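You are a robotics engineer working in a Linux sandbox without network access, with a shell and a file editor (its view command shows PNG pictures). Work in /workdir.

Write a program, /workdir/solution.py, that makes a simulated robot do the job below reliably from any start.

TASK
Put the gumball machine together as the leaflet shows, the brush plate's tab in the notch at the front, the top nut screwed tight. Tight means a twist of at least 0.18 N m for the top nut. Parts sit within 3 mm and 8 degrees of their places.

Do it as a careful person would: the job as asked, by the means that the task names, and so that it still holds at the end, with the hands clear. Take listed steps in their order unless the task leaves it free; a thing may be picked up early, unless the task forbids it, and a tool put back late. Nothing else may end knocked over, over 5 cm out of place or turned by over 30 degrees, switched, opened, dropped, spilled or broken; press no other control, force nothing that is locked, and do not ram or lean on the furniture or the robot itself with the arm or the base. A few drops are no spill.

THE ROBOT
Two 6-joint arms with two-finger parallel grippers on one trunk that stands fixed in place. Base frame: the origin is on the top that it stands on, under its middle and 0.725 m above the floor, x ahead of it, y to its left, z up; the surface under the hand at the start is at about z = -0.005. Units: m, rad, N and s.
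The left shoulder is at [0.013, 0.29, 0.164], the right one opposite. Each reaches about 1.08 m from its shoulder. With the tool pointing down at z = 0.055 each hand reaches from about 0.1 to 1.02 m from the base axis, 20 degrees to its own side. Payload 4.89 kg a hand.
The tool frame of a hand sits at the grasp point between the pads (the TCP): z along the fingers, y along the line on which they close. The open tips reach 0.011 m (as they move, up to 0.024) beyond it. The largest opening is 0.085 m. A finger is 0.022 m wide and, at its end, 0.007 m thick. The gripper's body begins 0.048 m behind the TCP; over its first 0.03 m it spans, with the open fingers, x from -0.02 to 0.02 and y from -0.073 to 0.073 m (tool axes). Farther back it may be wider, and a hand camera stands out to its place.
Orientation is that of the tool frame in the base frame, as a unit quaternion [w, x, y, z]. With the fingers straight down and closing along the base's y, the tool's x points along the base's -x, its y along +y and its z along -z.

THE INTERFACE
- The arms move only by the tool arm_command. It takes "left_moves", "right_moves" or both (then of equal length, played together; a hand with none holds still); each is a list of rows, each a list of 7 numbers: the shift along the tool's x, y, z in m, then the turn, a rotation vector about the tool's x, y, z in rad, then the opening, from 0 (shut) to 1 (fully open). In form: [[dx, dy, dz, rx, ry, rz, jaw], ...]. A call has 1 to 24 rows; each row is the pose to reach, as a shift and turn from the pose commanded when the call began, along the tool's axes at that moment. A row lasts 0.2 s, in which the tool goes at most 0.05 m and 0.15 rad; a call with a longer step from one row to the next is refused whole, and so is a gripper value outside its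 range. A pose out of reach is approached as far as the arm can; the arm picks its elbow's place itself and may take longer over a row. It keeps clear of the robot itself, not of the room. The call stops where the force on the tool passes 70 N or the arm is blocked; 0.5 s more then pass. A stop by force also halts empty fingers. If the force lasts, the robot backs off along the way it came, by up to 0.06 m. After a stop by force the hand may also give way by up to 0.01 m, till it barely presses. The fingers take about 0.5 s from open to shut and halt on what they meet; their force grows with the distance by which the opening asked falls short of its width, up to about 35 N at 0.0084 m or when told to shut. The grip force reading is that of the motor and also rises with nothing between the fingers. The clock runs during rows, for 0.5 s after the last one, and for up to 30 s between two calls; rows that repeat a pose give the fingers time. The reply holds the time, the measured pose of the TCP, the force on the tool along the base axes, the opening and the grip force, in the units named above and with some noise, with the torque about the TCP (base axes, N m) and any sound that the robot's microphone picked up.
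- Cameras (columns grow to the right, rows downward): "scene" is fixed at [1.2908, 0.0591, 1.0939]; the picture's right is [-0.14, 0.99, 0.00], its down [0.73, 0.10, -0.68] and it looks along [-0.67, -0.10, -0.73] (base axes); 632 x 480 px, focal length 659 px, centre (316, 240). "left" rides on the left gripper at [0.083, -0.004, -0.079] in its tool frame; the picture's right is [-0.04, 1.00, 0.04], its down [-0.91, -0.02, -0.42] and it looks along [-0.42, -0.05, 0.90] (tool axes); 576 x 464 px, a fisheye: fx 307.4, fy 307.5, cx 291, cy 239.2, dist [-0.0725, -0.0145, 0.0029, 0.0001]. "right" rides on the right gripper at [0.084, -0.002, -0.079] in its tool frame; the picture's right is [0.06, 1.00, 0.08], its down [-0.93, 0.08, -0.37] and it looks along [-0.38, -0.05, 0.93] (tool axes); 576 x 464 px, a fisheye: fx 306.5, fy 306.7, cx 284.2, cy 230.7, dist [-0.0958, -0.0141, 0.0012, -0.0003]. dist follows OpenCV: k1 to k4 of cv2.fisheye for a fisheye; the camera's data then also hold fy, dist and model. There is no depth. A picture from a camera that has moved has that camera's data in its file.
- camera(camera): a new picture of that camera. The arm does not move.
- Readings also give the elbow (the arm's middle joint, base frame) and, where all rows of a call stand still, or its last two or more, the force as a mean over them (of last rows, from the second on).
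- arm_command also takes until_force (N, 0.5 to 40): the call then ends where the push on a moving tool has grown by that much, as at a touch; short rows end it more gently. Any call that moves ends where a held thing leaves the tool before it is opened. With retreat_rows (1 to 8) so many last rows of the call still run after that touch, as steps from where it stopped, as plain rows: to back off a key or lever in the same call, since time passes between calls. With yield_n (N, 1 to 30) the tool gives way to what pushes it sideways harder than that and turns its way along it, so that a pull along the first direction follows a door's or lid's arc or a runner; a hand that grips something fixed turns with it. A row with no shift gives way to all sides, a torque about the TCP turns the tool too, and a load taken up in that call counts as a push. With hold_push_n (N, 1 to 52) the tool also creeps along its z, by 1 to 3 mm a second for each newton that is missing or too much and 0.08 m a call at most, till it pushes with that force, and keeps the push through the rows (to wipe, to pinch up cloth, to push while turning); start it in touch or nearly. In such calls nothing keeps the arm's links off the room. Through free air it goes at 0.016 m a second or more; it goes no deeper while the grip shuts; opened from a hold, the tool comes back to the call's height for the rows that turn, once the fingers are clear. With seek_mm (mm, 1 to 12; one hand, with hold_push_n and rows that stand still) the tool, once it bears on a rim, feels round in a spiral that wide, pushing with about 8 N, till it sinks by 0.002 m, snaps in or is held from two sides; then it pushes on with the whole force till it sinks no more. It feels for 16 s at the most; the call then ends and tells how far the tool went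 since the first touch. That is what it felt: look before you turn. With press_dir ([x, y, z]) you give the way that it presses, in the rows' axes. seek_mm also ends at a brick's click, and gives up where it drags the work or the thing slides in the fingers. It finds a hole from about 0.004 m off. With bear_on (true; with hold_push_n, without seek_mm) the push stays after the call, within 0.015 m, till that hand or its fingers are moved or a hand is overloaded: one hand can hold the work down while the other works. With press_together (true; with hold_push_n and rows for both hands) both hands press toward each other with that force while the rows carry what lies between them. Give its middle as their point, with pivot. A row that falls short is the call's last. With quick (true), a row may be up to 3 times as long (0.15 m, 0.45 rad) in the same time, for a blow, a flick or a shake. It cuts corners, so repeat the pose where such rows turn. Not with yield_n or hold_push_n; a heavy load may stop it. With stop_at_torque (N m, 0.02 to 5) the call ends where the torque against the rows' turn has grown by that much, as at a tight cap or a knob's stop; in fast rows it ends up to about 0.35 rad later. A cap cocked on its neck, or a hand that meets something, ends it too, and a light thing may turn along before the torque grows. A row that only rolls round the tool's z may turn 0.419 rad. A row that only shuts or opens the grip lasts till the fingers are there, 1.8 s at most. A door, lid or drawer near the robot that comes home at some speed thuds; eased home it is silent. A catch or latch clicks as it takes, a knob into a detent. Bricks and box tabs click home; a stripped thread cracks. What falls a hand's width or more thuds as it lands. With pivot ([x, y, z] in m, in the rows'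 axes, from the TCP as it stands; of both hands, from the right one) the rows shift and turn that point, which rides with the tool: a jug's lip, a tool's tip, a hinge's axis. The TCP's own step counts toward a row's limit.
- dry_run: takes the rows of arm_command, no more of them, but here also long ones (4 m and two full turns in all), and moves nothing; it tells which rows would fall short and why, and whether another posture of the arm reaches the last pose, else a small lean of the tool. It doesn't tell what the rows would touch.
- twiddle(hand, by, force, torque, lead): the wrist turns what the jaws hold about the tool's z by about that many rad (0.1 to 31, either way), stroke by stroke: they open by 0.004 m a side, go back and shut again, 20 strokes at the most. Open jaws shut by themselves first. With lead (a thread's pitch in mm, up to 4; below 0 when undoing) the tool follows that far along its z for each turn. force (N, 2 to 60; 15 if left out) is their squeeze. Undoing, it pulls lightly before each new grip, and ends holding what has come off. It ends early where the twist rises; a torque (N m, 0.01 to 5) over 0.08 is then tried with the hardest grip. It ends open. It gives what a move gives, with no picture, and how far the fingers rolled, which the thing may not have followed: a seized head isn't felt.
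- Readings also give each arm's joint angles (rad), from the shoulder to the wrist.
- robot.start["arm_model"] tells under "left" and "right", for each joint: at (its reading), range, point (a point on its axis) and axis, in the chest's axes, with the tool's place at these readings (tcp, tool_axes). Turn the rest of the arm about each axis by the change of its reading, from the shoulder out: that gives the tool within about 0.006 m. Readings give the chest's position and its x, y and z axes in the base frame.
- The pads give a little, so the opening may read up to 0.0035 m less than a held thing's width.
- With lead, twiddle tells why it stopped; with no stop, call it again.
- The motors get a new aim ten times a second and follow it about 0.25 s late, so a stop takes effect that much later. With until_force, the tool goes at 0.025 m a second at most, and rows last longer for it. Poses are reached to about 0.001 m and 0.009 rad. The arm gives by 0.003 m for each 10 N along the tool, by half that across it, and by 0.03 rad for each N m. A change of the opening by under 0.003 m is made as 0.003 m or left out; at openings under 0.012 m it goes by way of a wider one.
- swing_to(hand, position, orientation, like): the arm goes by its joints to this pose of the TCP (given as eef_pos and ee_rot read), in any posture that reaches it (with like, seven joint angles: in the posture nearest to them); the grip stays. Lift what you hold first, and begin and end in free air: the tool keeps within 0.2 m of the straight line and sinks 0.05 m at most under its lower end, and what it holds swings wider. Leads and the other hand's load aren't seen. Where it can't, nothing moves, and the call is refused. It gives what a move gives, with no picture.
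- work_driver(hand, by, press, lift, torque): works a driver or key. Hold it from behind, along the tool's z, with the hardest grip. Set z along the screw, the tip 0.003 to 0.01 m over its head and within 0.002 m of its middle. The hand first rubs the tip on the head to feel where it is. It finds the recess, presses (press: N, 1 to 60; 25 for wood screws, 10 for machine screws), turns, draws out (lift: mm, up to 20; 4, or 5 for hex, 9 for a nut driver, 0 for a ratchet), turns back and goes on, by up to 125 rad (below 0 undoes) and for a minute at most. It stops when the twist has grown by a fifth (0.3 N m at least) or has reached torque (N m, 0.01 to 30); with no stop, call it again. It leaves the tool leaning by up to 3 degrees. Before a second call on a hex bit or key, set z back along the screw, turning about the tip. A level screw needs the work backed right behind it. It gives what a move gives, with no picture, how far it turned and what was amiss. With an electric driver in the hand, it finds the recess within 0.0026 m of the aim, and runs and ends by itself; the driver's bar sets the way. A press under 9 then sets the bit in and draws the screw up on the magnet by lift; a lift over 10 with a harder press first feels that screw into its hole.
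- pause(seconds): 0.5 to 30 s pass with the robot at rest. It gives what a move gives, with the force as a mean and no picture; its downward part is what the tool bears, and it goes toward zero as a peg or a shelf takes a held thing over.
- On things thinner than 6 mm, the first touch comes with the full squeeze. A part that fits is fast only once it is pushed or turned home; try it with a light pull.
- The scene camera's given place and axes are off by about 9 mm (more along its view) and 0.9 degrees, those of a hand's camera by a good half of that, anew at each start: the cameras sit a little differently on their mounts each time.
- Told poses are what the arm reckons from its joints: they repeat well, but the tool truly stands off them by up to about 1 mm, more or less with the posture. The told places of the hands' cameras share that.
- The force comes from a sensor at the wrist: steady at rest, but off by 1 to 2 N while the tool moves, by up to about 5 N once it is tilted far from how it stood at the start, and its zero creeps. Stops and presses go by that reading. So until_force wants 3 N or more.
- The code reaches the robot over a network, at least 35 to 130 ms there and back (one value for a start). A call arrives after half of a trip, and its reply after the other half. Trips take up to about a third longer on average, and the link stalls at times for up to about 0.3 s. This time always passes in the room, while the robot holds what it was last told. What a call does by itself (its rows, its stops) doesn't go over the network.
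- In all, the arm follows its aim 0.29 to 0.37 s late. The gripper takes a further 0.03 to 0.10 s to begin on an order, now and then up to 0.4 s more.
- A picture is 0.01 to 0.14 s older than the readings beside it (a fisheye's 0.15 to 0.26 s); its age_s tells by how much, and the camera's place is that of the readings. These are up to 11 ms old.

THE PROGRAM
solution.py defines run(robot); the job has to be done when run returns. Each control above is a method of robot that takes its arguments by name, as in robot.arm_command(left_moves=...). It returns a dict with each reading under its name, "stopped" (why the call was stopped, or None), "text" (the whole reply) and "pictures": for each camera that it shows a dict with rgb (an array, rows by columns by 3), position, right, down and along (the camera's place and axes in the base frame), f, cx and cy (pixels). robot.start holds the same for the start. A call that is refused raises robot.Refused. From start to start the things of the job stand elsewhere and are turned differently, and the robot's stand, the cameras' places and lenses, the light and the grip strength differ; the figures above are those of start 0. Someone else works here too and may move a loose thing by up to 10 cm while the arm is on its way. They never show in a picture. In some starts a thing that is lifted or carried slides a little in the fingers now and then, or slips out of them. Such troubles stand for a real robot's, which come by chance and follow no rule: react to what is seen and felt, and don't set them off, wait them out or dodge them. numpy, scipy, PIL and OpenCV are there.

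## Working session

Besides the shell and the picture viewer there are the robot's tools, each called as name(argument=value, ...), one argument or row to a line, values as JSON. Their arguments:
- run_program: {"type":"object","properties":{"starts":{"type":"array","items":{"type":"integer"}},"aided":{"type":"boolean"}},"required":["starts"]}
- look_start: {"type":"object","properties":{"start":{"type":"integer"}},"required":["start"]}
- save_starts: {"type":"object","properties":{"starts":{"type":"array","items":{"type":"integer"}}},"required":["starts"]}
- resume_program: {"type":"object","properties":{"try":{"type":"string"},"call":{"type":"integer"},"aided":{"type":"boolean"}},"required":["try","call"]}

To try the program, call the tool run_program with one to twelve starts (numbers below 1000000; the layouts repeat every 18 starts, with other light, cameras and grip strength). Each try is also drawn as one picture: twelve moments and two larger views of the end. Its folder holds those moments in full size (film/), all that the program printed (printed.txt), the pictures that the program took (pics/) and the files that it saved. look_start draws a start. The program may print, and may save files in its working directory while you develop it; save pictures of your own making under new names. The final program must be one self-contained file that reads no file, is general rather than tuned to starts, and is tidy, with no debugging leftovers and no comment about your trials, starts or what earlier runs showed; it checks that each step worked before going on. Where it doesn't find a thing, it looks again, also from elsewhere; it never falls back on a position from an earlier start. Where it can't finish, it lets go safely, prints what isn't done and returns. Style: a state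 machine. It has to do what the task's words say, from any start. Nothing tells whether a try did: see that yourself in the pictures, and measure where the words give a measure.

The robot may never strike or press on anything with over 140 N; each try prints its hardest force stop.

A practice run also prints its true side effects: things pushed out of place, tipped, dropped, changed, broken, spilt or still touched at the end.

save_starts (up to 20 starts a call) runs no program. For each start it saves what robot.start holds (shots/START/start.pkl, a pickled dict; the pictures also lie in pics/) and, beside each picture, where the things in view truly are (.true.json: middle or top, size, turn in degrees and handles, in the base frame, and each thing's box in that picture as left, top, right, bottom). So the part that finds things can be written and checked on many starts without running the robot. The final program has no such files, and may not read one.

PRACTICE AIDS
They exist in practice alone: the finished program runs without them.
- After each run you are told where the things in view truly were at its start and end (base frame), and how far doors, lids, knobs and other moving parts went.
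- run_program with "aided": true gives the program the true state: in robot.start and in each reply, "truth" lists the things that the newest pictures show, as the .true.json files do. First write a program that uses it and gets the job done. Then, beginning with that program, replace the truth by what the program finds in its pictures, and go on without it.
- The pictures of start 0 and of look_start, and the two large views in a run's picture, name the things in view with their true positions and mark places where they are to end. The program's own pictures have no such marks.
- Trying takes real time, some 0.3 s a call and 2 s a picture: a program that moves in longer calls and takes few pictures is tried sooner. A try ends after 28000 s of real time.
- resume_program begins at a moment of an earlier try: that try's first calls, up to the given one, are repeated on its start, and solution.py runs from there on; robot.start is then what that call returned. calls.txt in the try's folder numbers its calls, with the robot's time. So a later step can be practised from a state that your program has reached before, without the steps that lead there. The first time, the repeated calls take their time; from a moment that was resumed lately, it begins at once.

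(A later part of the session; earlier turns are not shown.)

```bash
cd /workdir; cat > /tmp/a.py <<'E'
import pickle, json, numpy as np
from PIL import Image
s=pickle.load(open('shots/0/start.pkl','rb'))
for k,v in s.items():
    if k=='pictures':
        for c,p in v.items(): print(c,{a:(b if a!='rgb' else b.shape) for a,b in p.items()})
    else: print(k,':',v)
for i in range(18):
    d={}
    for c in ['scene','left','right']:
        for t in json.load(open(f'shots/{i}/pics/000_{c}.true.json'))['things']:
            d[t['name']]=t
    s=pickle.load(open(f'shots/{i}/start.pkl','rb'))
    print('---',i, s['left_eef_pos'], s['right_eef_pos'], s['pictures']['scene']['position'])
    for n,t in sorted(d.items()): print('  ',n,{k:v for k,v in t.items() if k not in('name','box')})
for j in range(3):
    im=Image.new('RGB',(632*3,480*2))
    for k in range(6):
        im.paste(Image.open(f'shots/{j*6+k}/pics/000_scene.png'),((k%3)*632,(k//3)*480))
    im.save(f'/tmp/m{j}.png')
E
python3 /tmp/a.py
```

```text
stopped : None
text : time: 0.0
left_eef_pos: [0.6412, 0.0671, 0.2963]
left_ee_rot: [0.0, -0.001, 1.0, 0.0]
left_force: [0.0, 0.0, 0.0]
left_moment: [0.0, 0.0, 0.0]
left_width: 0.0853
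left_grasp_force: 0.0
left_joint angles: [0.347, 0.424, 0.0, 1.18, 1.602, 1.571, 0.347]
left_elbow: [0.222, 0.354, 0.5511]
right_eef_pos: [0.4274, -0.4429, 0.2636]
right_ee_rot: [0.001, -0.001, 1.0, -0.001]
right_force: [0.0, 0.0, 0.0]
right_moment: [0.0, 0.0, 0.0]
right_width: 0.0853
right_grasp_force: 0.0
right_joint angles: [-0.435, -0.347, 0.0, 2.068, 1.721, 1.571, -0.435]
right_elbow: [-0.068, -0.3529, 0.5641]
chest position: [0.0001, -0.0002, 0.164]
chest axes: [[1.0, 0.0002, 0.0], [-0.0002, 1.0, 0.0], [0.0, 0.0, 1.0]]
time : 0.0
left_eef_pos : [0.6412, 0.0671, 0.2963]
left_ee_rot : [0.0, -0.001, 1.0, 0.0]
left_force : [0.0, 0.0, 0.0]
left_moment : [0.0, 0.0, 0.0]
left_width : 0.0853
left_grasp_force : 0.0
left_joint angles : [0.347, 0.424, 0.0, 1.18, 1.602, 1.571, 0.347]
left_elbow : [0.222, 0.354, 0.5511]
right_eef_pos : [0.4274, -0.4429, 0.2636]
right_ee_rot : [0.001, -0.001, 1.0, -0.001]
right_force : [0.0, 0.0, 0.0]
right_moment : [0.0, 0.0, 0.0]
right_width : 0.0853
right_grasp_force : 0.0
right_joint angles : [-0.435, -0.347, 0.0, 2.068, 1.721, 1.571, -0.435]
right_elbow : [-0.068, -0.3529, 0.5641]
chest position : [0.0001, -0.0002, 0.164]
chest axes : [[1.0, 0.0002, 0.0], [-0.0002, 1.0, 0.0], [0.0, 0.0, 1.0]]
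scene {'position': array([1.2908, 0.0591, 1.0939]), 'right': array([-0.1403,  0.9901,  0.    ]), 'down': array([ 0.7251,  0.1028, -0.6809]), 'along': array([-0.6742, -0.0956, -0.7323]), 'f': 659.4, 'cx': 316.0, 'cy': 240.0, 'age_s': 0.051, 'rgb': (480, 632, 3)}
right {'position': array([ 0.3438, -0.4442,  0.3426]), 'right': array([-0.0591,  0.995 , -0.0801]), 'down': array([0.9246, 0.0848, 0.3714]), 'along': array([ 0.3763, -0.0521, -0.9251]), 'f': 306.5, 'cx': 284.2, 'cy': 230.7, 'fy': 306.7, 'dist': array([-0.0958, -0.0141,  0.0012, -0.0003]), 'model': 'fisheye', 'age_s': 0.181, 'rgb': (464, 576, 3)}
left {'position': array([0.5581, 0.0639, 0.3747]), 'right': array([ 0.0346,  0.9985, -0.0423]), 'down': array([ 0.9059, -0.0134,  0.4233]), 'along': array([ 0.4222, -0.053 , -0.905 ]), 'f': 307.4, 'cx': 291.0, 'cy': 239.2, 'fy': 307.5, 'dist': array([-0.0725, -0.0145,  0.0029,  0.0001]), 'model': 'fisheye', 'age_s': 0.174, 'rgb': (464, 576, 3)}
arm_model : {'left': {'at': [0.34715, 0.42429, 0.0, 1.17932, 1.60291, 1.57045, 0.34802], 'range': [[-2.96706, 2.96706], [-1.65806, 1.95477], [0.0, 0.0], [0.03491, 2.86234], [-1.15192, 4.76475], [-2.96706, 2.96706], [-3.05433, 3.05433]], 'point': [[0.06, 0.42, 0.0], [0.013, 0.2902, 0.0], [0.013, 0.2902, 0.0], [0.2222, 0.3539, 0.3873], [0.5906, 0.2206, 0.3744], [0.5474, 0.1012, 0.3744], [0.6413, 0.0671, 0.2744]], 'axis': [[0.0, 0.0, -1.0], [0.3402, 0.9403, 0.0], [0.0, 0.0, 0.0], [0.3402, 0.9403, 0.0], [-0.3402, -0.9403, 0.0], [0.9403, -0.3402, -0.0008], [0.0009, 0.0001, 1.0]], 'slides': [False, False, False, False, False, False, False], 'tcp': [0.6412, 0.0671, 0.1323], 'tool_axes': [[-1.0, -0.0008, 0.0009], [-0.0008, 1.0, -0.0001], [-0.0009, -0.0001, -1.0]]}, 'right': {'at': [-0.43476, -0.34802, 0.0, 2.06804, 1.72124, 1.57149, -0.43546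], 'range': [[-2.96706, 2.96706], [-1.65806, 1.95477], [0.0, 0.0], [0.03491, 2.86234], [-1.15192, 4.76475], [-2.96706, 2.96706], [-3.05433, 3.05433]], 'point': [[0.06, -0.42, 0.0], [0.1181, -0.2948, 0.0], [0.1181, -0.2948, 0.0], [-0.0685, -0.3526, 0.3995], [0.2831, -0.5159, 0.3413], [0.3365, -0.4007, 0.3413], [0.4273, -0.4429, 0.2415]], 'axis': [[0.0, 0.0, 1.0], [0.4211, 0.907, 0.0], [0.0, 0.0, 0.0], [0.4211, 0.907, 0.0], [-0.4211, -0.907, 0.0], [-0.907, 0.4211, -0.0014], [0.001, -0.0013, -1.0]], 'slides': [False, False, False, False, False, False, False], 'tcp': [0.4275, -0.4431, 0.0994], 'tool_axes': [[-1.0, -0.0007, -0.001], [-0.0007, 1.0, -0.0013], [0.001, -0.0013, -1.0]]}}
--- 0 [0.6412, 0.0671, 0.2963] [0.4274, -0.4429, 0.2636] [1.2908 0.0591 1.0939]
   brush plate {'centre': [0.373, 0.004, 0.003], 'size': [0.082, 0.06, 0.017], 'yaw': 74.0, 'tilt': 0, 'foot_top_z': [-0.005, 0.012]}
   candy wheel {'centre': [0.52, -0.192, 0.009], 'size': [0.084, 0.084, 0.028], 'yaw': 179.0, 'tilt': 0, 'foot_top_z': [-0.005, 0.023]}
   gasket {'centre': [0.639, -0.306, -0.001], 'size': [0.111, 0.111, 0.008], 'yaw': -49.0, 'tilt': 0, 'foot_top_z': [-0.005, 0.002]}
   globe {'centre': [0.166, 0.175, 0.053], 'size': [0.137, 0.137, 0.117], 'yaw': -151.0, 'tilt': 0, 'foot_top_z': [-0.005, 0.112]}
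   gumball machine base {'centre': [0.324, -0.137, 0.111], 'size': [0.134, 0.147, 0.232], 'yaw': -175.0, 'tilt': 0, 'foot_top_z': [-0.005, 0.226]}
   gumball machine lid {'centre': [0.489, -0.347, 0.011], 'size': [0.108, 0.108, 0.032], 'yaw': -23.0, 'tilt': 0, 'foot_top_z': [-0.005, 0.026]}
   leaflet {'centre': [0.356, -0.508, 0.123], 'size': [0.408, 0.187, 0.257], 'yaw': 146.0, 'tilt': 0, 'foot_top_z': [-0.005, 0.252]}
   rod sleeve {'centre': [0.24, -0.238, 0.036], 'size': [0.029, 0.029, 0.082], 'yaw': -81.0, 'tilt': 0, 'foot_top_z': [-0.005, 0.076]}
   top nut {'centre': [0.21, -0.124, 0.007], 'size': [0.025, 0.025, 0.024], 'yaw': 105.0, 'tilt': 0, 'foot_top_z': [-0.005, 0.019]}
--- 1 [0.561, -0.0049, 0.3136] [0.4532, -0.4696, 0.2713] [ 1.0265 -0.3747  0.8905]
   brush plate {'centre': [0.273, -0.051, 0.004], 'size': [0.085, 0.063, 0.018], 'yaw': 157.0, 'tilt': 0, 'foot_top_z': [-0.005, 0.013]}
   candy wheel {'centre': [0.226, -0.279, 0.009], 'size': [0.088, 0.088, 0.029], 'yaw': 146.0, 'tilt': 0, 'foot_top_z': [-0.005, 0.024]}
   gasket {'centre': [0.762, -0.349, -0.001], 'size': [0.116, 0.116, 0.008], 'yaw': 98.0, 'tilt': 0, 'foot_top_z': [-0.005, 0.003]}
   globe {'centre': [0.175, 0.133, 0.056], 'size': [0.143, 0.143, 0.122], 'yaw': 65.0, 'tilt': 0, 'foot_top_z': [-0.005, 0.117]}
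   gumball machine base {'centre': [0.345, -0.166, 0.116], 'size': [0.14, 0.153, 0.242], 'yaw': 121.0, 'tilt': 0, 'foot_top_z': [-0.005, 0.237]}
   gumball machine lid {'centre': [0.462, -0.427, 0.011], 'size': [0.112, 0.112, 0.033], 'yaw': 150.0, 'tilt': 0, 'foot_top_z': [-0.005, 0.028]}
   leaflet {'centre': [0.338, -0.6, 0.118], 'size': [0.391, 0.179, 0.247], 'yaw': 130.0, 'tilt': 0, 'foot_top_z': [-0.005, 0.242]}
   rod sleeve {'centre': [0.496, -0.221, 0.037], 'size': [0.03, 0.03, 0.085], 'yaw': 144.0, 'tilt': 0, 'foot_top_z': [-0.005, 0.08]}
   top nut {'centre': [0.147, -0.052, 0.007], 'size': [0.026, 0.026, 0.025], 'yaw': 162.0, 'tilt': 0, 'foot_top_z': [-0.005, 0.02]}
--- 2 [0.5608, 0.0154, 0.3556] [0.5722, -0.5713, 0.2949] [ 1.2553 -0.2517  1.2528]
   brush plate {'centre': [0.311, -0.02, 0.008], 'size': [0.088, 0.065, 0.019], 'yaw': -138.0, 'tilt': 0, 'foot_top_z': [-0.001, 0.018]}
   candy wheel {'centre': [0.556, -0.26, 0.014], 'size': [0.091, 0.091, 0.03], 'yaw': 133.0, 'tilt': 0, 'foot_top_z': [-0.001, 0.029]}
   gasket {'centre': [0.782, -0.4, 0.003], 'size': [0.12, 0.12, 0.008], 'yaw': 8.0, 'tilt': 0, 'foot_top_z': [-0.001, 0.007]}
   globe {'centre': [0.165, 0.069, 0.062], 'size': [0.148, 0.148, 0.126], 'yaw': -151.0, 'tilt': 0, 'foot_top_z': [-0.001, 0.125]}
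   gumball machine base {'centre': [0.381, -0.187, 0.124], 'size': [0.145, 0.158, 0.25], 'yaw': 163.0, 'tilt': 0, 'foot_top_z': [-0.001, 0.249]}
   gumball machine lid {'centre': [0.503, -0.401, 0.016], 'size': [0.116, 0.116, 0.034], 'yaw': 33.0, 'tilt': 0, 'foot_top_z': [-0.001, 0.033]}
   leaflet {'centre': [0.361, -0.572, 0.131], 'size': [0.418, 0.192, 0.264], 'yaw': 146.0, 'tilt': 0, 'foot_top_z': [-0.001, 0.263]}
   rod sleeve {'centre': [0.516, -0.037, 0.043], 'size': [0.031, 0.031, 0.088], 'yaw': -104.0, 'tilt': 0, 'foot_top_z': [-0.001, 0.087]}
   top nut {'centre': [0.267, -0.283, 0.012], 'size': [0.027, 0.027, 0.026], 'yaw': -42.0, 'tilt': 0, 'foot_top_z': [-0.001, 0.025]}
--- 3 [0.5596, 0.0399, 0.2616] [0.4918, -0.5249, 0.3645] [ 1.2186 -0.4612  1.1833]
   brush plate {'centre': [0.268, -0.093, 0.004], 'size': [0.083, 0.061, 0.018], 'yaw': 116.0, 'tilt': 0, 'foot_top_z': [-0.005, 0.012]}
   candy wheel {'centre': [0.448, -0.024, 0.009], 'size': [0.086, 0.086, 0.028], 'yaw': 105.0, 'tilt': 0, 'foot_top_z': [-0.005, 0.023]}
   gasket {'centre': [0.667, -0.366, -0.001], 'size': [0.113, 0.113, 0.008], 'yaw': -10.0, 'tilt': 0, 'foot_top_z': [-0.005, 0.003]}
   globe {'centre': [0.151, 0.087, 0.054], 'size': [0.139, 0.139, 0.119], 'yaw': 31.0, 'tilt': 0, 'foot_top_z': [-0.005, 0.113]}
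   gumball machine base {'centre': [0.366, -0.188, 0.112], 'size': [0.136, 0.149, 0.235], 'yaw': 162.0, 'tilt': 0, 'foot_top_z': [-0.005, 0.23]}
   gumball machine lid {'centre': [0.563, -0.269, 0.011], 'size': [0.109, 0.109, 0.032], 'yaw': 130.0, 'tilt': 0, 'foot_top_z': [-0.005, 0.027]}
   leaflet {'centre': [0.329, -0.608, 0.121], 'size': [0.399, 0.183, 0.252], 'yaw': 141.0, 'tilt': 0, 'foot_top_z': [-0.005, 0.247]}
   rod sleeve {'centre': [0.361, -0.319, 0.036], 'size': [0.029, 0.029, 0.083], 'yaw': 82.0, 'tilt': 0, 'foot_top_z': [-0.005, 0.078]}
   top nut {'centre': [0.141, -0.203, 0.007], 'size': [0.025, 0.025, 0.024], 'yaw': -49.0, 'tilt': 0, 'foot_top_z': [-0.005, 0.019]}
--- 4 [0.5598, 0.0354, 0.3682] [0.6537, -0.2819, 0.2723] [ 1.0696 -0.9821  0.6993]
   brush plate {'centre': [0.785, -0.167, 0.003], 'size': [0.084, 0.062, 0.018], 'yaw': -48.0, 'tilt': 0, 'foot_top_z': [-0.006, 0.012]}
   candy wheel {'centre': [0.716, -0.394, 0.008], 'size': [0.087, 0.087, 0.029], 'yaw': -66.0, 'tilt': 0, 'foot_top_z': [-0.006, 0.023]}
   gasket {'centre': [0.699, -0.649, -0.002], 'size': [0.115, 0.115, 0.008], 'yaw': 154.0, 'tilt': 0, 'foot_top_z': [-0.006, 0.002]}
   globe {'centre': [0.542, 0.045, 0.054], 'size': [0.142, 0.142, 0.121], 'yaw': -3.0, 'tilt': 0, 'foot_top_z': [-0.006, 0.115]}
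   gumball machine base {'centre': [0.63, -0.251, 0.113], 'size': [0.139, 0.152, 0.239], 'yaw': 41.0, 'tilt': 0, 'foot_top_z': [-0.006, 0.233]}
   gumball machine lid {'centre': [0.555, -0.48, 0.01], 'size': [0.111, 0.111, 0.033], 'yaw': -31.0, 'tilt': 0, 'foot_top_z': [-0.006, 0.027]}
   rod sleeve {'centre': [0.495, -0.259, 0.036], 'size': [0.03, 0.03, 0.084], 'yaw': -133.0, 'tilt': 0, 'foot_top_z': [-0.006, 0.078]}
   thumb nut {'centre': [0.503, 0.286, 0.007], 'size': [0.023, 0.023, 0.027], 'yaw': -40.0, 'tilt': 0, 'foot_top_z': [-0.006, 0.021]}
   top nut {'centre': [0.689, -0.059, 0.006], 'size': [0.026, 0.026, 0.025], 'yaw': 88.0, 'tilt': 0, 'foot_top_z': [-0.006, 0.019]}
--- 5 [0.4742, 0.0265, 0.2946] [0.4825, -0.4779, 0.3547] [ 1.1671 -0.1505  0.8766]
   brush plate {'centre': [0.293, -0.071, 0.007], 'size': [0.079, 0.059, 0.017], 'yaw': 40.0, 'tilt': 0, 'foot_top_z': [-0.001, 0.015]}
   candy wheel {'centre': [0.668, -0.478, 0.012], 'size': [0.082, 0.082, 0.027], 'yaw': 141.0, 'tilt': 0, 'foot_top_z': [-0.001, 0.026]}
   gasket {'centre': [0.685, -0.123, 0.002], 'size': [0.108, 0.108, 0.007], 'yaw': -39.0, 'tilt': 0, 'foot_top_z': [-0.001, 0.006]}
   globe {'centre': [0.151, 0.11, 0.056], 'size': [0.133, 0.133, 0.114], 'yaw': 91.0, 'tilt': 0, 'foot_top_z': [-0.001, 0.112]}
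   gumball machine base {'centre': [0.393, -0.158, 0.111], 'size': [0.13, 0.142, 0.225], 'yaw': 164.0, 'tilt': 0, 'foot_top_z': [-0.001, 0.223]}
   gumball machine lid {'centre': [0.537, -0.339, 0.014], 'size': [0.104, 0.104, 0.031], 'yaw': 11.0, 'tilt': 0, 'foot_top_z': [-0.001, 0.029]}
   leaflet {'centre': [0.376, -0.553, 0.137], 'size': [0.437, 0.201, 0.276], 'yaw': 146.0, 'tilt': 0, 'foot_top_z': [-0.001, 0.275]}
   rod sleeve {'centre': [0.536, 0.017, 0.038], 'size': [0.028, 0.028, 0.079], 'yaw': 91.0, 'tilt': 0, 'foot_top_z': [-0.001, 0.078]}
   top nut {'centre': [0.251, -0.171, 0.01], 'size': [0.024, 0.024, 0.023], 'yaw': 138.0, 'tilt': 0, 'foot_top_z': [-0.001, 0.022]}
--- 6 [0.5439, 0.1369, 0.2678] [0.6157, -0.3505, 0.2698] [ 0.8073 -0.9812  0.6823]
   brush plate {'centre': [0.643, 0.028, 0.003], 'size': [0.08, 0.059, 0.017], 'yaw': -16.0, 'tilt': 0, 'foot_top_z': [-0.006, 0.011]}
   candy wheel {'centre': [0.766, -0.24, 0.008], 'size': [0.083, 0.083, 0.027], 'yaw': 168.0, 'tilt': 0, 'foot_top_z': [-0.006, 0.022]}
   gasket {'centre': [0.573, -0.559, -0.002], 'size': [0.109, 0.109, 0.008], 'yaw': 88.0, 'tilt': 0, 'foot_top_z': [-0.006, 0.002]}
   globe {'centre': [0.666, 0.158, 0.052], 'size': [0.134, 0.134, 0.115], 'yaw': -12.0, 'tilt': 0, 'foot_top_z': [-0.006, 0.109]}
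   gumball machine base {'centre': [0.623, -0.177, 0.108], 'size': [0.132, 0.144, 0.227], 'yaw': 103.0, 'tilt': 0, 'foot_top_z': [-0.006, 0.221]}
   gumball machine lid {'centre': [0.606, -0.377, 0.01], 'size': [0.105, 0.105, 0.031], 'yaw': 14.0, 'tilt': 0, 'foot_top_z': [-0.006, 0.025]}
   leaflet {'centre': [0.291, -0.401, 0.123], 'size': [0.408, 0.187, 0.258], 'yaw': 91.0, 'tilt': 0, 'foot_top_z': [-0.006, 0.252]}
   rod sleeve {'centre': [0.778, -0.092, 0.034], 'size': [0.028, 0.028, 0.08], 'yaw': 170.0, 'tilt': 0, 'foot_top_z': [-0.006, 0.074]}
   scrap tray {'centre': [0.664, 0.387, 0.006], 'size': [0.169, 0.159, 0.024], 'yaw': 75.0, 'tilt': 0, 'foot_top_z': [-0.006, 0.018]}
   thumb nut {'centre': [0.531, 0.502, 0.008], 'size': [0.023, 0.023, 0.027], 'yaw': -18.0, 'tilt': 0, 'foot_top_z': [-0.006, 0.021]}
   top nut {'centre': [0.443, -0.095, 0.006], 'size': [0.024, 0.024, 0.024], 'yaw': 174.0, 'tilt': 0, 'foot_top_z': [-0.006, 0.018]}
--- 7 [0.5767, 0.4794, 0.3202] [0.6534, -0.2823, 0.2718] [ 0.4365 -0.0624  1.1706]
   brush plate {'centre': [0.107, 0.06, 0.003], 'size': [0.079, 0.059, 0.017], 'yaw': -89.0, 'tilt': 0, 'foot_top_z': [-0.005, 0.011]}
   candy wheel {'centre': [0.471, 0.114, 0.008], 'size': [0.082, 0.082, 0.027], 'yaw': -160.0, 'tilt': 0, 'foot_top_z': [-0.005, 0.022]}
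   clamp plate {'centre': [0.703, 0.758, 0.002], 'size': [0.103, 0.103, 0.014], 'yaw': 104.0, 'tilt': 0, 'foot_top_z': [-0.005, 0.009]}
   gasket {'centre': [-0.02, -0.168, -0.002], 'size': [0.108, 0.108, 0.007], 'yaw': -37.0, 'tilt': 0, 'foot_top_z': [-0.005, 0.002]}
   globe {'centre': [0.569, 0.221, 0.051], 'size': [0.133, 0.133, 0.113], 'yaw': -57.0, 'tilt': 0, 'foot_top_z': [-0.005, 0.108]}
   gumball machine lid {'centre': [0.207, 0.298, 0.01], 'size': [0.104, 0.104, 0.031], 'yaw': 108.0, 'tilt': 0, 'foot_top_z': [-0.005, 0.025]}
   leaflet {'centre': [0.547, 0.857, 0.123], 'size': [0.407, 0.187, 0.257], 'yaw': 45.0, 'tilt': 0, 'foot_top_z': [-0.005, 0.252]}
   rod sleeve {'centre': [0.38, -0.009, 0.034], 'size': [0.028, 0.028, 0.079], 'yaw': -150.0, 'tilt': 0, 'foot_top_z': [-0.005, 0.074]}
   scrap tray {'centre': [0.639, 0.536, 0.007], 'size': [0.168, 0.144, 0.024], 'yaw': 38.0, 'tilt': 0, 'foot_top_z': [-0.005, 0.019]}
   thumb nut {'centre': [0.631, 0.674, 0.008], 'size': [0.023, 0.023, 0.026], 'yaw': -95.0, 'tilt': 0, 'foot_top_z': [-0.005, 0.021]}
   top nut {'centre': [0.388, 0.221, 0.006], 'size': [0.024, 0.024, 0.023], 'yaw': -72.0, 'tilt': 0, 'foot_top_z': [-0.005, 0.018]}
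--- 8 [0.2017, 0.7443, 0.3229] [0.3863, 0.0469, 0.3434] [-0.4504 -0.0288  1.2372]
   brush plate {'centre': [0.198, 0.315, -0.001], 'size': [0.082, 0.061, 0.017], 'yaw': -176.0, 'tilt': 0, 'foot_top_z': [-0.01, 0.008]}
   candy wheel {'centre': [0.16, 0.651, 0.004], 'size': [0.085, 0.085, 0.028], 'yaw': -121.0, 'tilt': 0, 'foot_top_z': [-0.01, 0.018]}
   gasket {'centre': [0.159, 0.846, -0.006], 'size': [0.112, 0.112, 0.008], 'yaw': -106.0, 'tilt': 0, 'foot_top_z': [-0.01, -0.002]}
   globe {'centre': [0.158, 0.148, 0.049], 'size': [0.138, 0.138, 0.118], 'yaw': -172.0, 'tilt': 0, 'foot_top_z': [-0.01, 0.108]}
   gumball machine base {'centre': [0.258, 0.476, 0.107], 'size': [0.135, 0.148, 0.233], 'yaw': -112.0, 'tilt': 0, 'foot_top_z': [-0.01, 0.224]}
   gumball machine lid {'centre': [0.34, 0.686, 0.006], 'size': [0.108, 0.108, 0.032], 'yaw': 154.0, 'tilt': 0, 'foot_top_z': [-0.01, 0.022]}
   leaflet {'centre': [0.593, -0.246, 0.122], 'size': [0.417, 0.191, 0.264], 'yaw': -91.0, 'tilt': 0, 'foot_top_z': [-0.01, 0.254]}
   scrap tray {'centre': [0.241, -0.058, 0.004], 'size': [0.165, 0.153, 0.027], 'yaw': -83.0, 'tilt': 0, 'foot_top_z': [-0.01, 0.017]}
   thumb nut {'centre': [0.406, -0.164, 0.004], 'size': [0.024, 0.024, 0.028], 'yaw': 179.0, 'tilt': 0, 'foot_top_z': [-0.01, 0.018]}
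   top nut {'centre': [0.342, 0.241, 0.002], 'size': [0.025, 0.025, 0.024], 'yaw': 68.0, 'tilt': 0, 'foot_top_z': [-0.01, 0.014]}
--- 9 [0.4723, -0.0489, 0.2833] [0.4214, -0.5992, 0.2766] [ 1.2013 -0.4182  0.6989]
   brush plate {'centre': [0.539, -0.08, 0.0], 'size': [0.087, 0.065, 0.018], 'yaw': 128.0, 'tilt': 0, 'foot_top_z': [-0.009, 0.009]}
   candy wheel {'centre': [0.321, -0.019, 0.006], 'size': [0.09, 0.09, 0.03], 'yaw': -38.0, 'tilt': 0, 'foot_top_z': [-0.009, 0.021]}
   gasket {'centre': [0.701, -0.483, -0.005], 'size': [0.119, 0.119, 0.008], 'yaw': 106.0, 'tilt': 0, 'foot_top_z': [-0.009, -0.001]}
   globe {'centre': [0.203, 0.046, 0.054], 'size': [0.147, 0.147, 0.125], 'yaw': 154.0, 'tilt': 0, 'foot_top_z': [-0.009, 0.116]}
   gumball machine base {'centre': [0.408, -0.214, 0.115], 'size': [0.144, 0.157, 0.248], 'yaw': 140.0, 'tilt': 0, 'foot_top_z': [-0.009, 0.239]}
   gumball machine lid {'centre': [0.552, -0.335, 0.008], 'size': [0.115, 0.115, 0.034], 'yaw': -60.0, 'tilt': 0, 'foot_top_z': [-0.009, 0.025]}
   leaflet {'centre': [0.394, -0.552, 0.118], 'size': [0.404, 0.185, 0.255], 'yaw': 133.0, 'tilt': 0, 'foot_top_z': [-0.009, 0.246]}
   rod sleeve {'centre': [0.531, -0.503, 0.035], 'size': [0.031, 0.031, 0.087], 'yaw': 107.0, 'tilt': 0, 'foot_top_z': [-0.009, 0.078]}
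   top nut {'centre': [0.26, -0.27, 0.004], 'size': [0.027, 0.027, 0.026], 'yaw': 37.0, 'tilt': 0, 'foot_top_z': [-0.009, 0.017]}
--- 10 [0.5464, 0.1265, 0.3364] [0.4681, -0.4124, 0.3461] [1.1582 0.4257 0.8641]
   brush plate {'centre': [0.696, 0.003, 0.009], 'size': [0.091, 0.068, 0.019], 'yaw': -176.0, 'tilt': 0, 'foot_top_z': [0.0, 0.019]}
   candy wheel {'centre': [0.824, -0.325, 0.015], 'size': [0.094, 0.094, 0.031], 'yaw': -128.0, 'tilt': 0, 'foot_top_z': [0.0, 0.031]}
   gasket {'centre': [0.637, -0.533, 0.004], 'size': [0.124, 0.124, 0.009], 'yaw': -130.0, 'tilt': 0, 'foot_top_z': [0.0, 0.008]}
   globe {'centre': [0.738, 0.166, 0.065], 'size': [0.153, 0.153, 0.131], 'yaw': 2.0, 'tilt': 0, 'foot_top_z': [0.0, 0.13]}
   gumball machine base {'centre': [0.623, -0.164, 0.129], 'size': [0.15, 0.164, 0.259], 'yaw': 32.0, 'tilt': 0, 'foot_top_z': [0.0, 0.259]}
   gumball machine lid {'centre': [0.581, -0.351, 0.017], 'size': [0.12, 0.12, 0.035], 'yaw': -46.0, 'tilt': 0, 'foot_top_z': [0.0, 0.035]}
   leaflet {'centre': [0.274, -0.419, 0.135], 'size': [0.428, 0.196, 0.27], 'yaw': 86.0, 'tilt': 0, 'foot_top_z': [0.0, 0.27]}
   rod sleeve {'centre': [0.416, -0.477, 0.045], 'size': [0.032, 0.032, 0.091], 'yaw': -154.0, 'tilt': 0, 'foot_top_z': [0.0, 0.091]}
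   scrap tray {'centre': [0.66, 0.365, 0.012], 'size': [0.17, 0.165, 0.024], 'yaw': 94.0, 'tilt': 0, 'foot_top_z': [0.0, 0.023]}
   thumb nut {'centre': [0.502, 0.376, 0.013], 'size': [0.024, 0.024, 0.028], 'yaw': -6.0, 'tilt': 0, 'foot_top_z': [0.0, 0.027]}
   top nut {'centre': [0.466, 0.051, 0.013], 'size': [0.028, 0.028, 0.027], 'yaw': -118.0, 'tilt': 0, 'foot_top_z': [0.0, 0.026]}
--- 11 [0.5532, 0.0894, 0.2797] [0.6535, -0.282, 0.28] [0.9468 0.3478 0.8631]
   brush plate {'centre': [0.716, -0.132, 0.007], 'size': [0.087, 0.064, 0.018], 'yaw': 140.0, 'tilt': 0, 'foot_top_z': [-0.002, 0.016]}
   candy wheel {'centre': [0.785, -0.389, 0.013], 'size': [0.09, 0.09, 0.03], 'yaw': 82.0, 'tilt': 0, 'foot_top_z': [-0.002, 0.027]}
   gasket {'centre': [0.583, -0.579, 0.002], 'size': [0.119, 0.119, 0.008], 'yaw': -88.0, 'tilt': 0, 'foot_top_z': [-0.002, 0.006]}
   globe {'centre': [0.623, 0.093, 0.06], 'size': [0.146, 0.146, 0.125], 'yaw': 6.0, 'tilt': 0, 'foot_top_z': [-0.002, 0.123]}
   gumball machine base {'centre': [0.598, -0.25, 0.121], 'size': [0.143, 0.156, 0.247], 'yaw': 89.0, 'tilt': 0, 'foot_top_z': [-0.002, 0.245]}
   gumball machine lid {'centre': [0.539, -0.447, 0.015], 'size': [0.115, 0.115, 0.034], 'yaw': 3.0, 'tilt': 0, 'foot_top_z': [-0.002, 0.032]}
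   leaflet {'centre': [0.288, -0.438, 0.133], 'size': [0.426, 0.196, 0.269], 'yaw': 94.0, 'tilt': 0, 'foot_top_z': [-0.002, 0.267]}
   rod sleeve {'centre': [0.678, -0.449, 0.041], 'size': [0.031, 0.031, 0.087], 'yaw': -48.0, 'tilt': 0, 'foot_top_z': [-0.002, 0.085]}
   scrap tray {'centre': [0.679, 0.296, 0.011], 'size': [0.161, 0.159, 0.027], 'yaw': 81.0, 'tilt': 0, 'foot_top_z': [-0.002, 0.025]}
   thumb nut {'centre': [0.512, 0.404, 0.012], 'size': [0.024, 0.024, 0.028], 'yaw': -36.0, 'tilt': 0, 'foot_top_z': [-0.002, 0.026]}
   top nut {'centre': [0.619, -0.14, 0.011], 'size': [0.027, 0.027, 0.026], 'yaw': 78.0, 'tilt': 0, 'foot_top_z': [-0.002, 0.023]}
--- 12 [0.3138, 0.7869, 0.3037] [0.472, 0.0504, 0.2868] [-0.099   0.0307  0.8322]
   brush plate {'centre': [0.22, 0.116, 0.008], 'size': [0.081, 0.06, 0.017], 'yaw': -93.0, 'tilt': 0, 'foot_top_z': [-0.001, 0.016]}
   candy wheel {'centre': [0.253, 0.481, 0.013], 'size': [0.084, 0.084, 0.028], 'yaw': 106.0, 'tilt': 0, 'foot_top_z': [-0.001, 0.027]}
   gasket {'centre': [0.245, 0.655, 0.003], 'size': [0.111, 0.111, 0.008], 'yaw': -143.0, 'tilt': 0, 'foot_top_z': [-0.001, 0.007]}
   globe {'centre': [0.198, -0.024, 0.057], 'size': [0.136, 0.136, 0.116], 'yaw': 178.0, 'tilt': 0, 'foot_top_z': [-0.001, 0.116]}
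   gumball machine base {'centre': [0.274, 0.303, 0.114], 'size': [0.134, 0.146, 0.23], 'yaw': -79.0, 'tilt': 0, 'foot_top_z': [-0.001, 0.229]}
   gumball machine lid {'centre': [0.42, 0.256, 0.015], 'size': [0.107, 0.107, 0.031], 'yaw': 175.0, 'tilt': 0, 'foot_top_z': [-0.001, 0.031]}
   leaflet {'centre': [0.562, 0.599, 0.141], 'size': [0.449, 0.206, 0.284], 'yaw': -85.0, 'tilt': 0, 'foot_top_z': [-0.001, 0.283]}
   rod sleeve {'centre': [0.359, 0.407, 0.04], 'size': [0.029, 0.029, 0.081], 'yaw': 86.0, 'tilt': 0, 'foot_top_z': [-0.001, 0.08]}
   thumb nut {'centre': [0.43, -0.293, 0.012], 'size': [0.023, 0.023, 0.026], 'yaw': -171.0, 'tilt': 0, 'foot_top_z': [-0.001, 0.026]}
   top nut {'centre': [0.318, 0.195, 0.011], 'size': [0.025, 0.025, 0.024], 'yaw': -151.0, 'tilt': 0, 'foot_top_z': [-0.001, 0.023]}
--- 13 [0.534, 0.1718, 0.3459] [0.5521, -0.3052, 0.2692] [1.1782 0.6405 0.7463]
   brush plate {'centre': [0.806, 0.057, 0.006], 'size': [0.08, 0.059, 0.017], 'yaw': -89.0, 'tilt': 0, 'foot_top_z': [-0.003, 0.014]}
   candy wheel {'centre': [0.84, -0.054, 0.011], 'size': [0.083, 0.083, 0.027], 'yaw': -133.0, 'tilt': 0, 'foot_top_z': [-0.003, 0.025]}
   gasket {'centre': [0.727, -0.433, 0.001], 'size': [0.109, 0.109, 0.008], 'yaw': 24.0, 'tilt': 0, 'foot_top_z': [-0.003, 0.005]}
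   globe {'centre': [0.634, 0.244, 0.055], 'size': [0.135, 0.135, 0.115], 'yaw': 49.0, 'tilt': 0, 'foot_top_z': [-0.003, 0.112]}
   gumball machine base {'centre': [0.653, -0.078, 0.111], 'size': [0.132, 0.144, 0.228], 'yaw': 82.0, 'tilt': 0, 'foot_top_z': [-0.003, 0.225]}
   gumball machine lid {'centre': [0.613, -0.285, 0.013], 'size': [0.106, 0.106, 0.031], 'yaw': -1.0, 'tilt': 0, 'foot_top_z': [-0.003, 0.028]}
   leaflet {'centre': [0.403, -0.401, 0.132], 'size': [0.425, 0.195, 0.269], 'yaw': 92.0, 'tilt': 0, 'foot_top_z': [-0.003, 0.266]}
   rod sleeve {'centre': [0.821, -0.338, 0.037], 'size': [0.028, 0.028, 0.08], 'yaw': 127.0, 'tilt': 0, 'foot_top_z': [-0.003, 0.077]}
   thumb nut {'centre': [0.438, 0.446, 0.011], 'size': [0.024, 0.024, 0.028], 'yaw': 8.0, 'tilt': 0, 'foot_top_z': [-0.003, 0.025]}
   top nut {'centre': [0.642, 0.066, 0.009], 'size': [0.025, 0.025, 0.024], 'yaw': 135.0, 'tilt': 0, 'foot_top_z': [-0.003, 0.021]}
--- 14 [0.5593, -0.0477, 0.3106] [0.4539, -0.5886, 0.2969] [ 1.014  -0.3836  0.8849]
   brush plate {'centre': [0.231, -0.104, 0.002], 'size': [0.088, 0.065, 0.019], 'yaw': 4.0, 'tilt': 0, 'foot_top_z': [-0.007, 0.011]}
   candy wheel {'centre': [0.132, -0.277, 0.008], 'size': [0.091, 0.091, 0.03], 'yaw': 150.0, 'tilt': 0, 'foot_top_z': [-0.007, 0.023]}
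   gasket {'centre': [0.413, -0.405, -0.003], 'size': [0.12, 0.12, 0.008], 'yaw': 110.0, 'tilt': 0, 'foot_top_z': [-0.007, 0.001]}
   globe {'centre': [0.175, 0.106, 0.056], 'size': [0.148, 0.148, 0.126], 'yaw': 54.0, 'tilt': 0, 'foot_top_z': [-0.007, 0.119]}
   gumball machine base {'centre': [0.321, -0.209, 0.118], 'size': [0.145, 0.159, 0.25], 'yaw': 130.0, 'tilt': 0, 'foot_top_z': [-0.007, 0.243]}
   gumball machine lid {'centre': [0.565, -0.251, 0.01], 'size': [0.116, 0.116, 0.034], 'yaw': -44.0, 'tilt': 0, 'foot_top_z': [-0.007, 0.027]}
   leaflet {'centre': [0.272, -0.649, 0.132], 'size': [0.443, 0.203, 0.28], 'yaw': 132.0, 'tilt': 0, 'foot_top_z': [-0.007, 0.272]}
   rod sleeve {'centre': [0.258, -0.392, 0.037], 'size': [0.031, 0.031, 0.088], 'yaw': 134.0, 'tilt': 0, 'foot_top_z': [-0.007, 0.081]}
   top nut {'centre': [0.149, -0.125, 0.006], 'size': [0.027, 0.027, 0.026], 'yaw': 37.0, 'tilt': 0, 'foot_top_z': [-0.007, 0.019]}
--- 15 [0.2063, 0.9278, 0.3734] [0.3833, 0.0615, 0.3113] [0.2447 1.0954 0.8926]
   brush plate {'centre': [0.187, 0.288, 0.005], 'size': [0.089, 0.066, 0.019], 'yaw': -14.0, 'tilt': 0, 'foot_top_z': [-0.004, 0.014]}
   candy wheel {'centre': [0.435, 0.321, 0.011], 'size': [0.092, 0.092, 0.03], 'yaw': -13.0, 'tilt': 0, 'foot_top_z': [-0.004, 0.026]}
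   gasket {'centre': [0.397, 0.773, 0.0], 'size': [0.121, 0.121, 0.008], 'yaw': -30.0, 'tilt': 0, 'foot_top_z': [-0.004, 0.004]}
   globe {'centre': [0.282, 0.103, 0.059], 'size': [0.149, 0.149, 0.127], 'yaw': -64.0, 'tilt': 0, 'foot_top_z': [-0.004, 0.123]}
   gumball machine lid {'centre': [0.451, 0.548, 0.013], 'size': [0.117, 0.117, 0.034], 'yaw': 163.0, 'tilt': 0, 'foot_top_z': [-0.004, 0.03]}
   rod sleeve {'centre': [0.295, 0.557, 0.04], 'size': [0.031, 0.031, 0.089], 'yaw': 67.0, 'tilt': 0, 'foot_top_z': [-0.004, 0.084]}
   scrap tray {'centre': [0.279, -0.144, 0.008], 'size': [0.161, 0.154, 0.025], 'yaw': -100.0, 'tilt': 0, 'foot_top_z': [-0.004, 0.021]}
   thumb nut {'centre': [0.398, -0.267, 0.009], 'size': [0.024, 0.024, 0.028], 'yaw': 141.0, 'tilt': 0, 'foot_top_z': [-0.004, 0.023]}
   top nut {'centre': [0.424, 0.236, 0.009], 'size': [0.027, 0.027, 0.026], 'yaw': 136.0, 'tilt': 0, 'foot_top_z': [-0.004, 0.022]}
--- 16 [0.6118, 0.4038, 0.3623] [0.5547, -0.0854, 0.3512] [1.4845 0.1116 1.0323]
   brush plate {'centre': [0.398, 0.164, 0.004], 'size': [0.079, 0.058, 0.017], 'yaw': 96.0, 'tilt': 0, 'foot_top_z': [-0.004, 0.013]}
   candy wheel {'centre': [0.376, -0.098, 0.009], 'size': [0.081, 0.081, 0.027], 'yaw': -7.0, 'tilt': 0, 'foot_top_z': [-0.004, 0.023]}
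   gasket {'centre': [0.037, -0.227, 0.0], 'size': [0.107, 0.107, 0.007], 'yaw': -45.0, 'tilt': 0, 'foot_top_z': [-0.004, 0.003]}
   globe {'centre': [0.446, 0.365, 0.052], 'size': [0.132, 0.132, 0.113], 'yaw': 10.0, 'tilt': 0, 'foot_top_z': [-0.004, 0.109]}
   gumball machine lid {'centre': [0.136, -0.067, 0.011], 'size': [0.103, 0.103, 0.03], 'yaw': -130.0, 'tilt': 0, 'foot_top_z': [-0.004, 0.027]}
   rod sleeve {'centre': [0.367, -0.206, 0.035], 'size': [0.028, 0.028, 0.079], 'yaw': 161.0, 'tilt': 0, 'foot_top_z': [-0.004, 0.075]}
   scrap tray {'centre': [0.608, 0.502, 0.009], 'size': [0.171, 0.16, 0.025], 'yaw': 51.0, 'tilt': 0, 'foot_top_z': [-0.004, 0.022]}
   thumb nut {'centre': [0.571, 0.662, 0.009], 'size': [0.023, 0.023, 0.027], 'yaw': -35.0, 'tilt': 0, 'foot_top_z': [-0.004, 0.023]}
   top nut {'centre': [0.294, 0.284, 0.008], 'size': [0.024, 0.024, 0.023], 'yaw': -19.0, 'tilt': 0, 'foot_top_z': [-0.004, 0.019]}
--- 17 [0.5565, 0.0691, 0.304] [0.4762, -0.4642, 0.3661] [ 1.055  -0.9659  0.7557]
   brush plate {'centre': [0.726, -0.482, 0.005], 'size': [0.081, 0.06, 0.017], 'yaw': 22.0, 'tilt': 0, 'foot_top_z': [-0.004, 0.014]}
   candy wheel {'centre': [0.595, -0.124, 0.01], 'size': [0.084, 0.084, 0.028], 'yaw': 39.0, 'tilt': 0, 'foot_top_z': [-0.004, 0.024]}
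   gasket {'centre': [0.581, -0.643, 0.0], 'size': [0.111, 0.111, 0.008], 'yaw': 141.0, 'tilt': 0, 'foot_top_z': [-0.004, 0.004]}
   globe {'centre': [0.738, 0.021, 0.055], 'size': [0.137, 0.137, 0.117], 'yaw': 100.0, 'tilt': 0, 'foot_top_z': [-0.004, 0.113]}
   gumball machine base {'centre': [0.616, -0.273, 0.112], 'size': [0.134, 0.146, 0.231], 'yaw': 140.0, 'tilt': 0, 'foot_top_z': [-0.004, 0.227]}
   gumball machine lid {'centre': [0.563, -0.411, 0.012], 'size': [0.107, 0.107, 0.032], 'yaw': -4.0, 'tilt': 0, 'foot_top_z': [-0.004, 0.028]}
   leaflet {'centre': [0.3, -0.435, 0.121], 'size': [0.395, 0.181, 0.249], 'yaw': 93.0, 'tilt': 0, 'foot_top_z': [-0.004, 0.246]}
   rod sleeve {'centre': [0.789, -0.344, 0.037], 'size': [0.029, 0.029, 0.081], 'yaw': -48.0, 'tilt': 0, 'foot_top_z': [-0.004, 0.078]}
   scrap tray {'centre': [0.698, 0.272, 0.008], 'size': [0.174, 0.167, 0.024], 'yaw': 81.0, 'tilt': 0, 'foot_top_z': [-0.004, 0.02]}
   thumb nut {'centre': [0.526, 0.388, 0.01], 'size': [0.023, 0.023, 0.027], 'yaw': 21.0, 'tilt': 0, 'foot_top_z': [-0.004, 0.023]}
   top nut {'centre': [0.47, -0.192, 0.008], 'size': [0.025, 0.025, 0.024], 'yaw': 87.0, 'tilt': 0, 'foot_top_z': [-0.004, 0.02]}
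```

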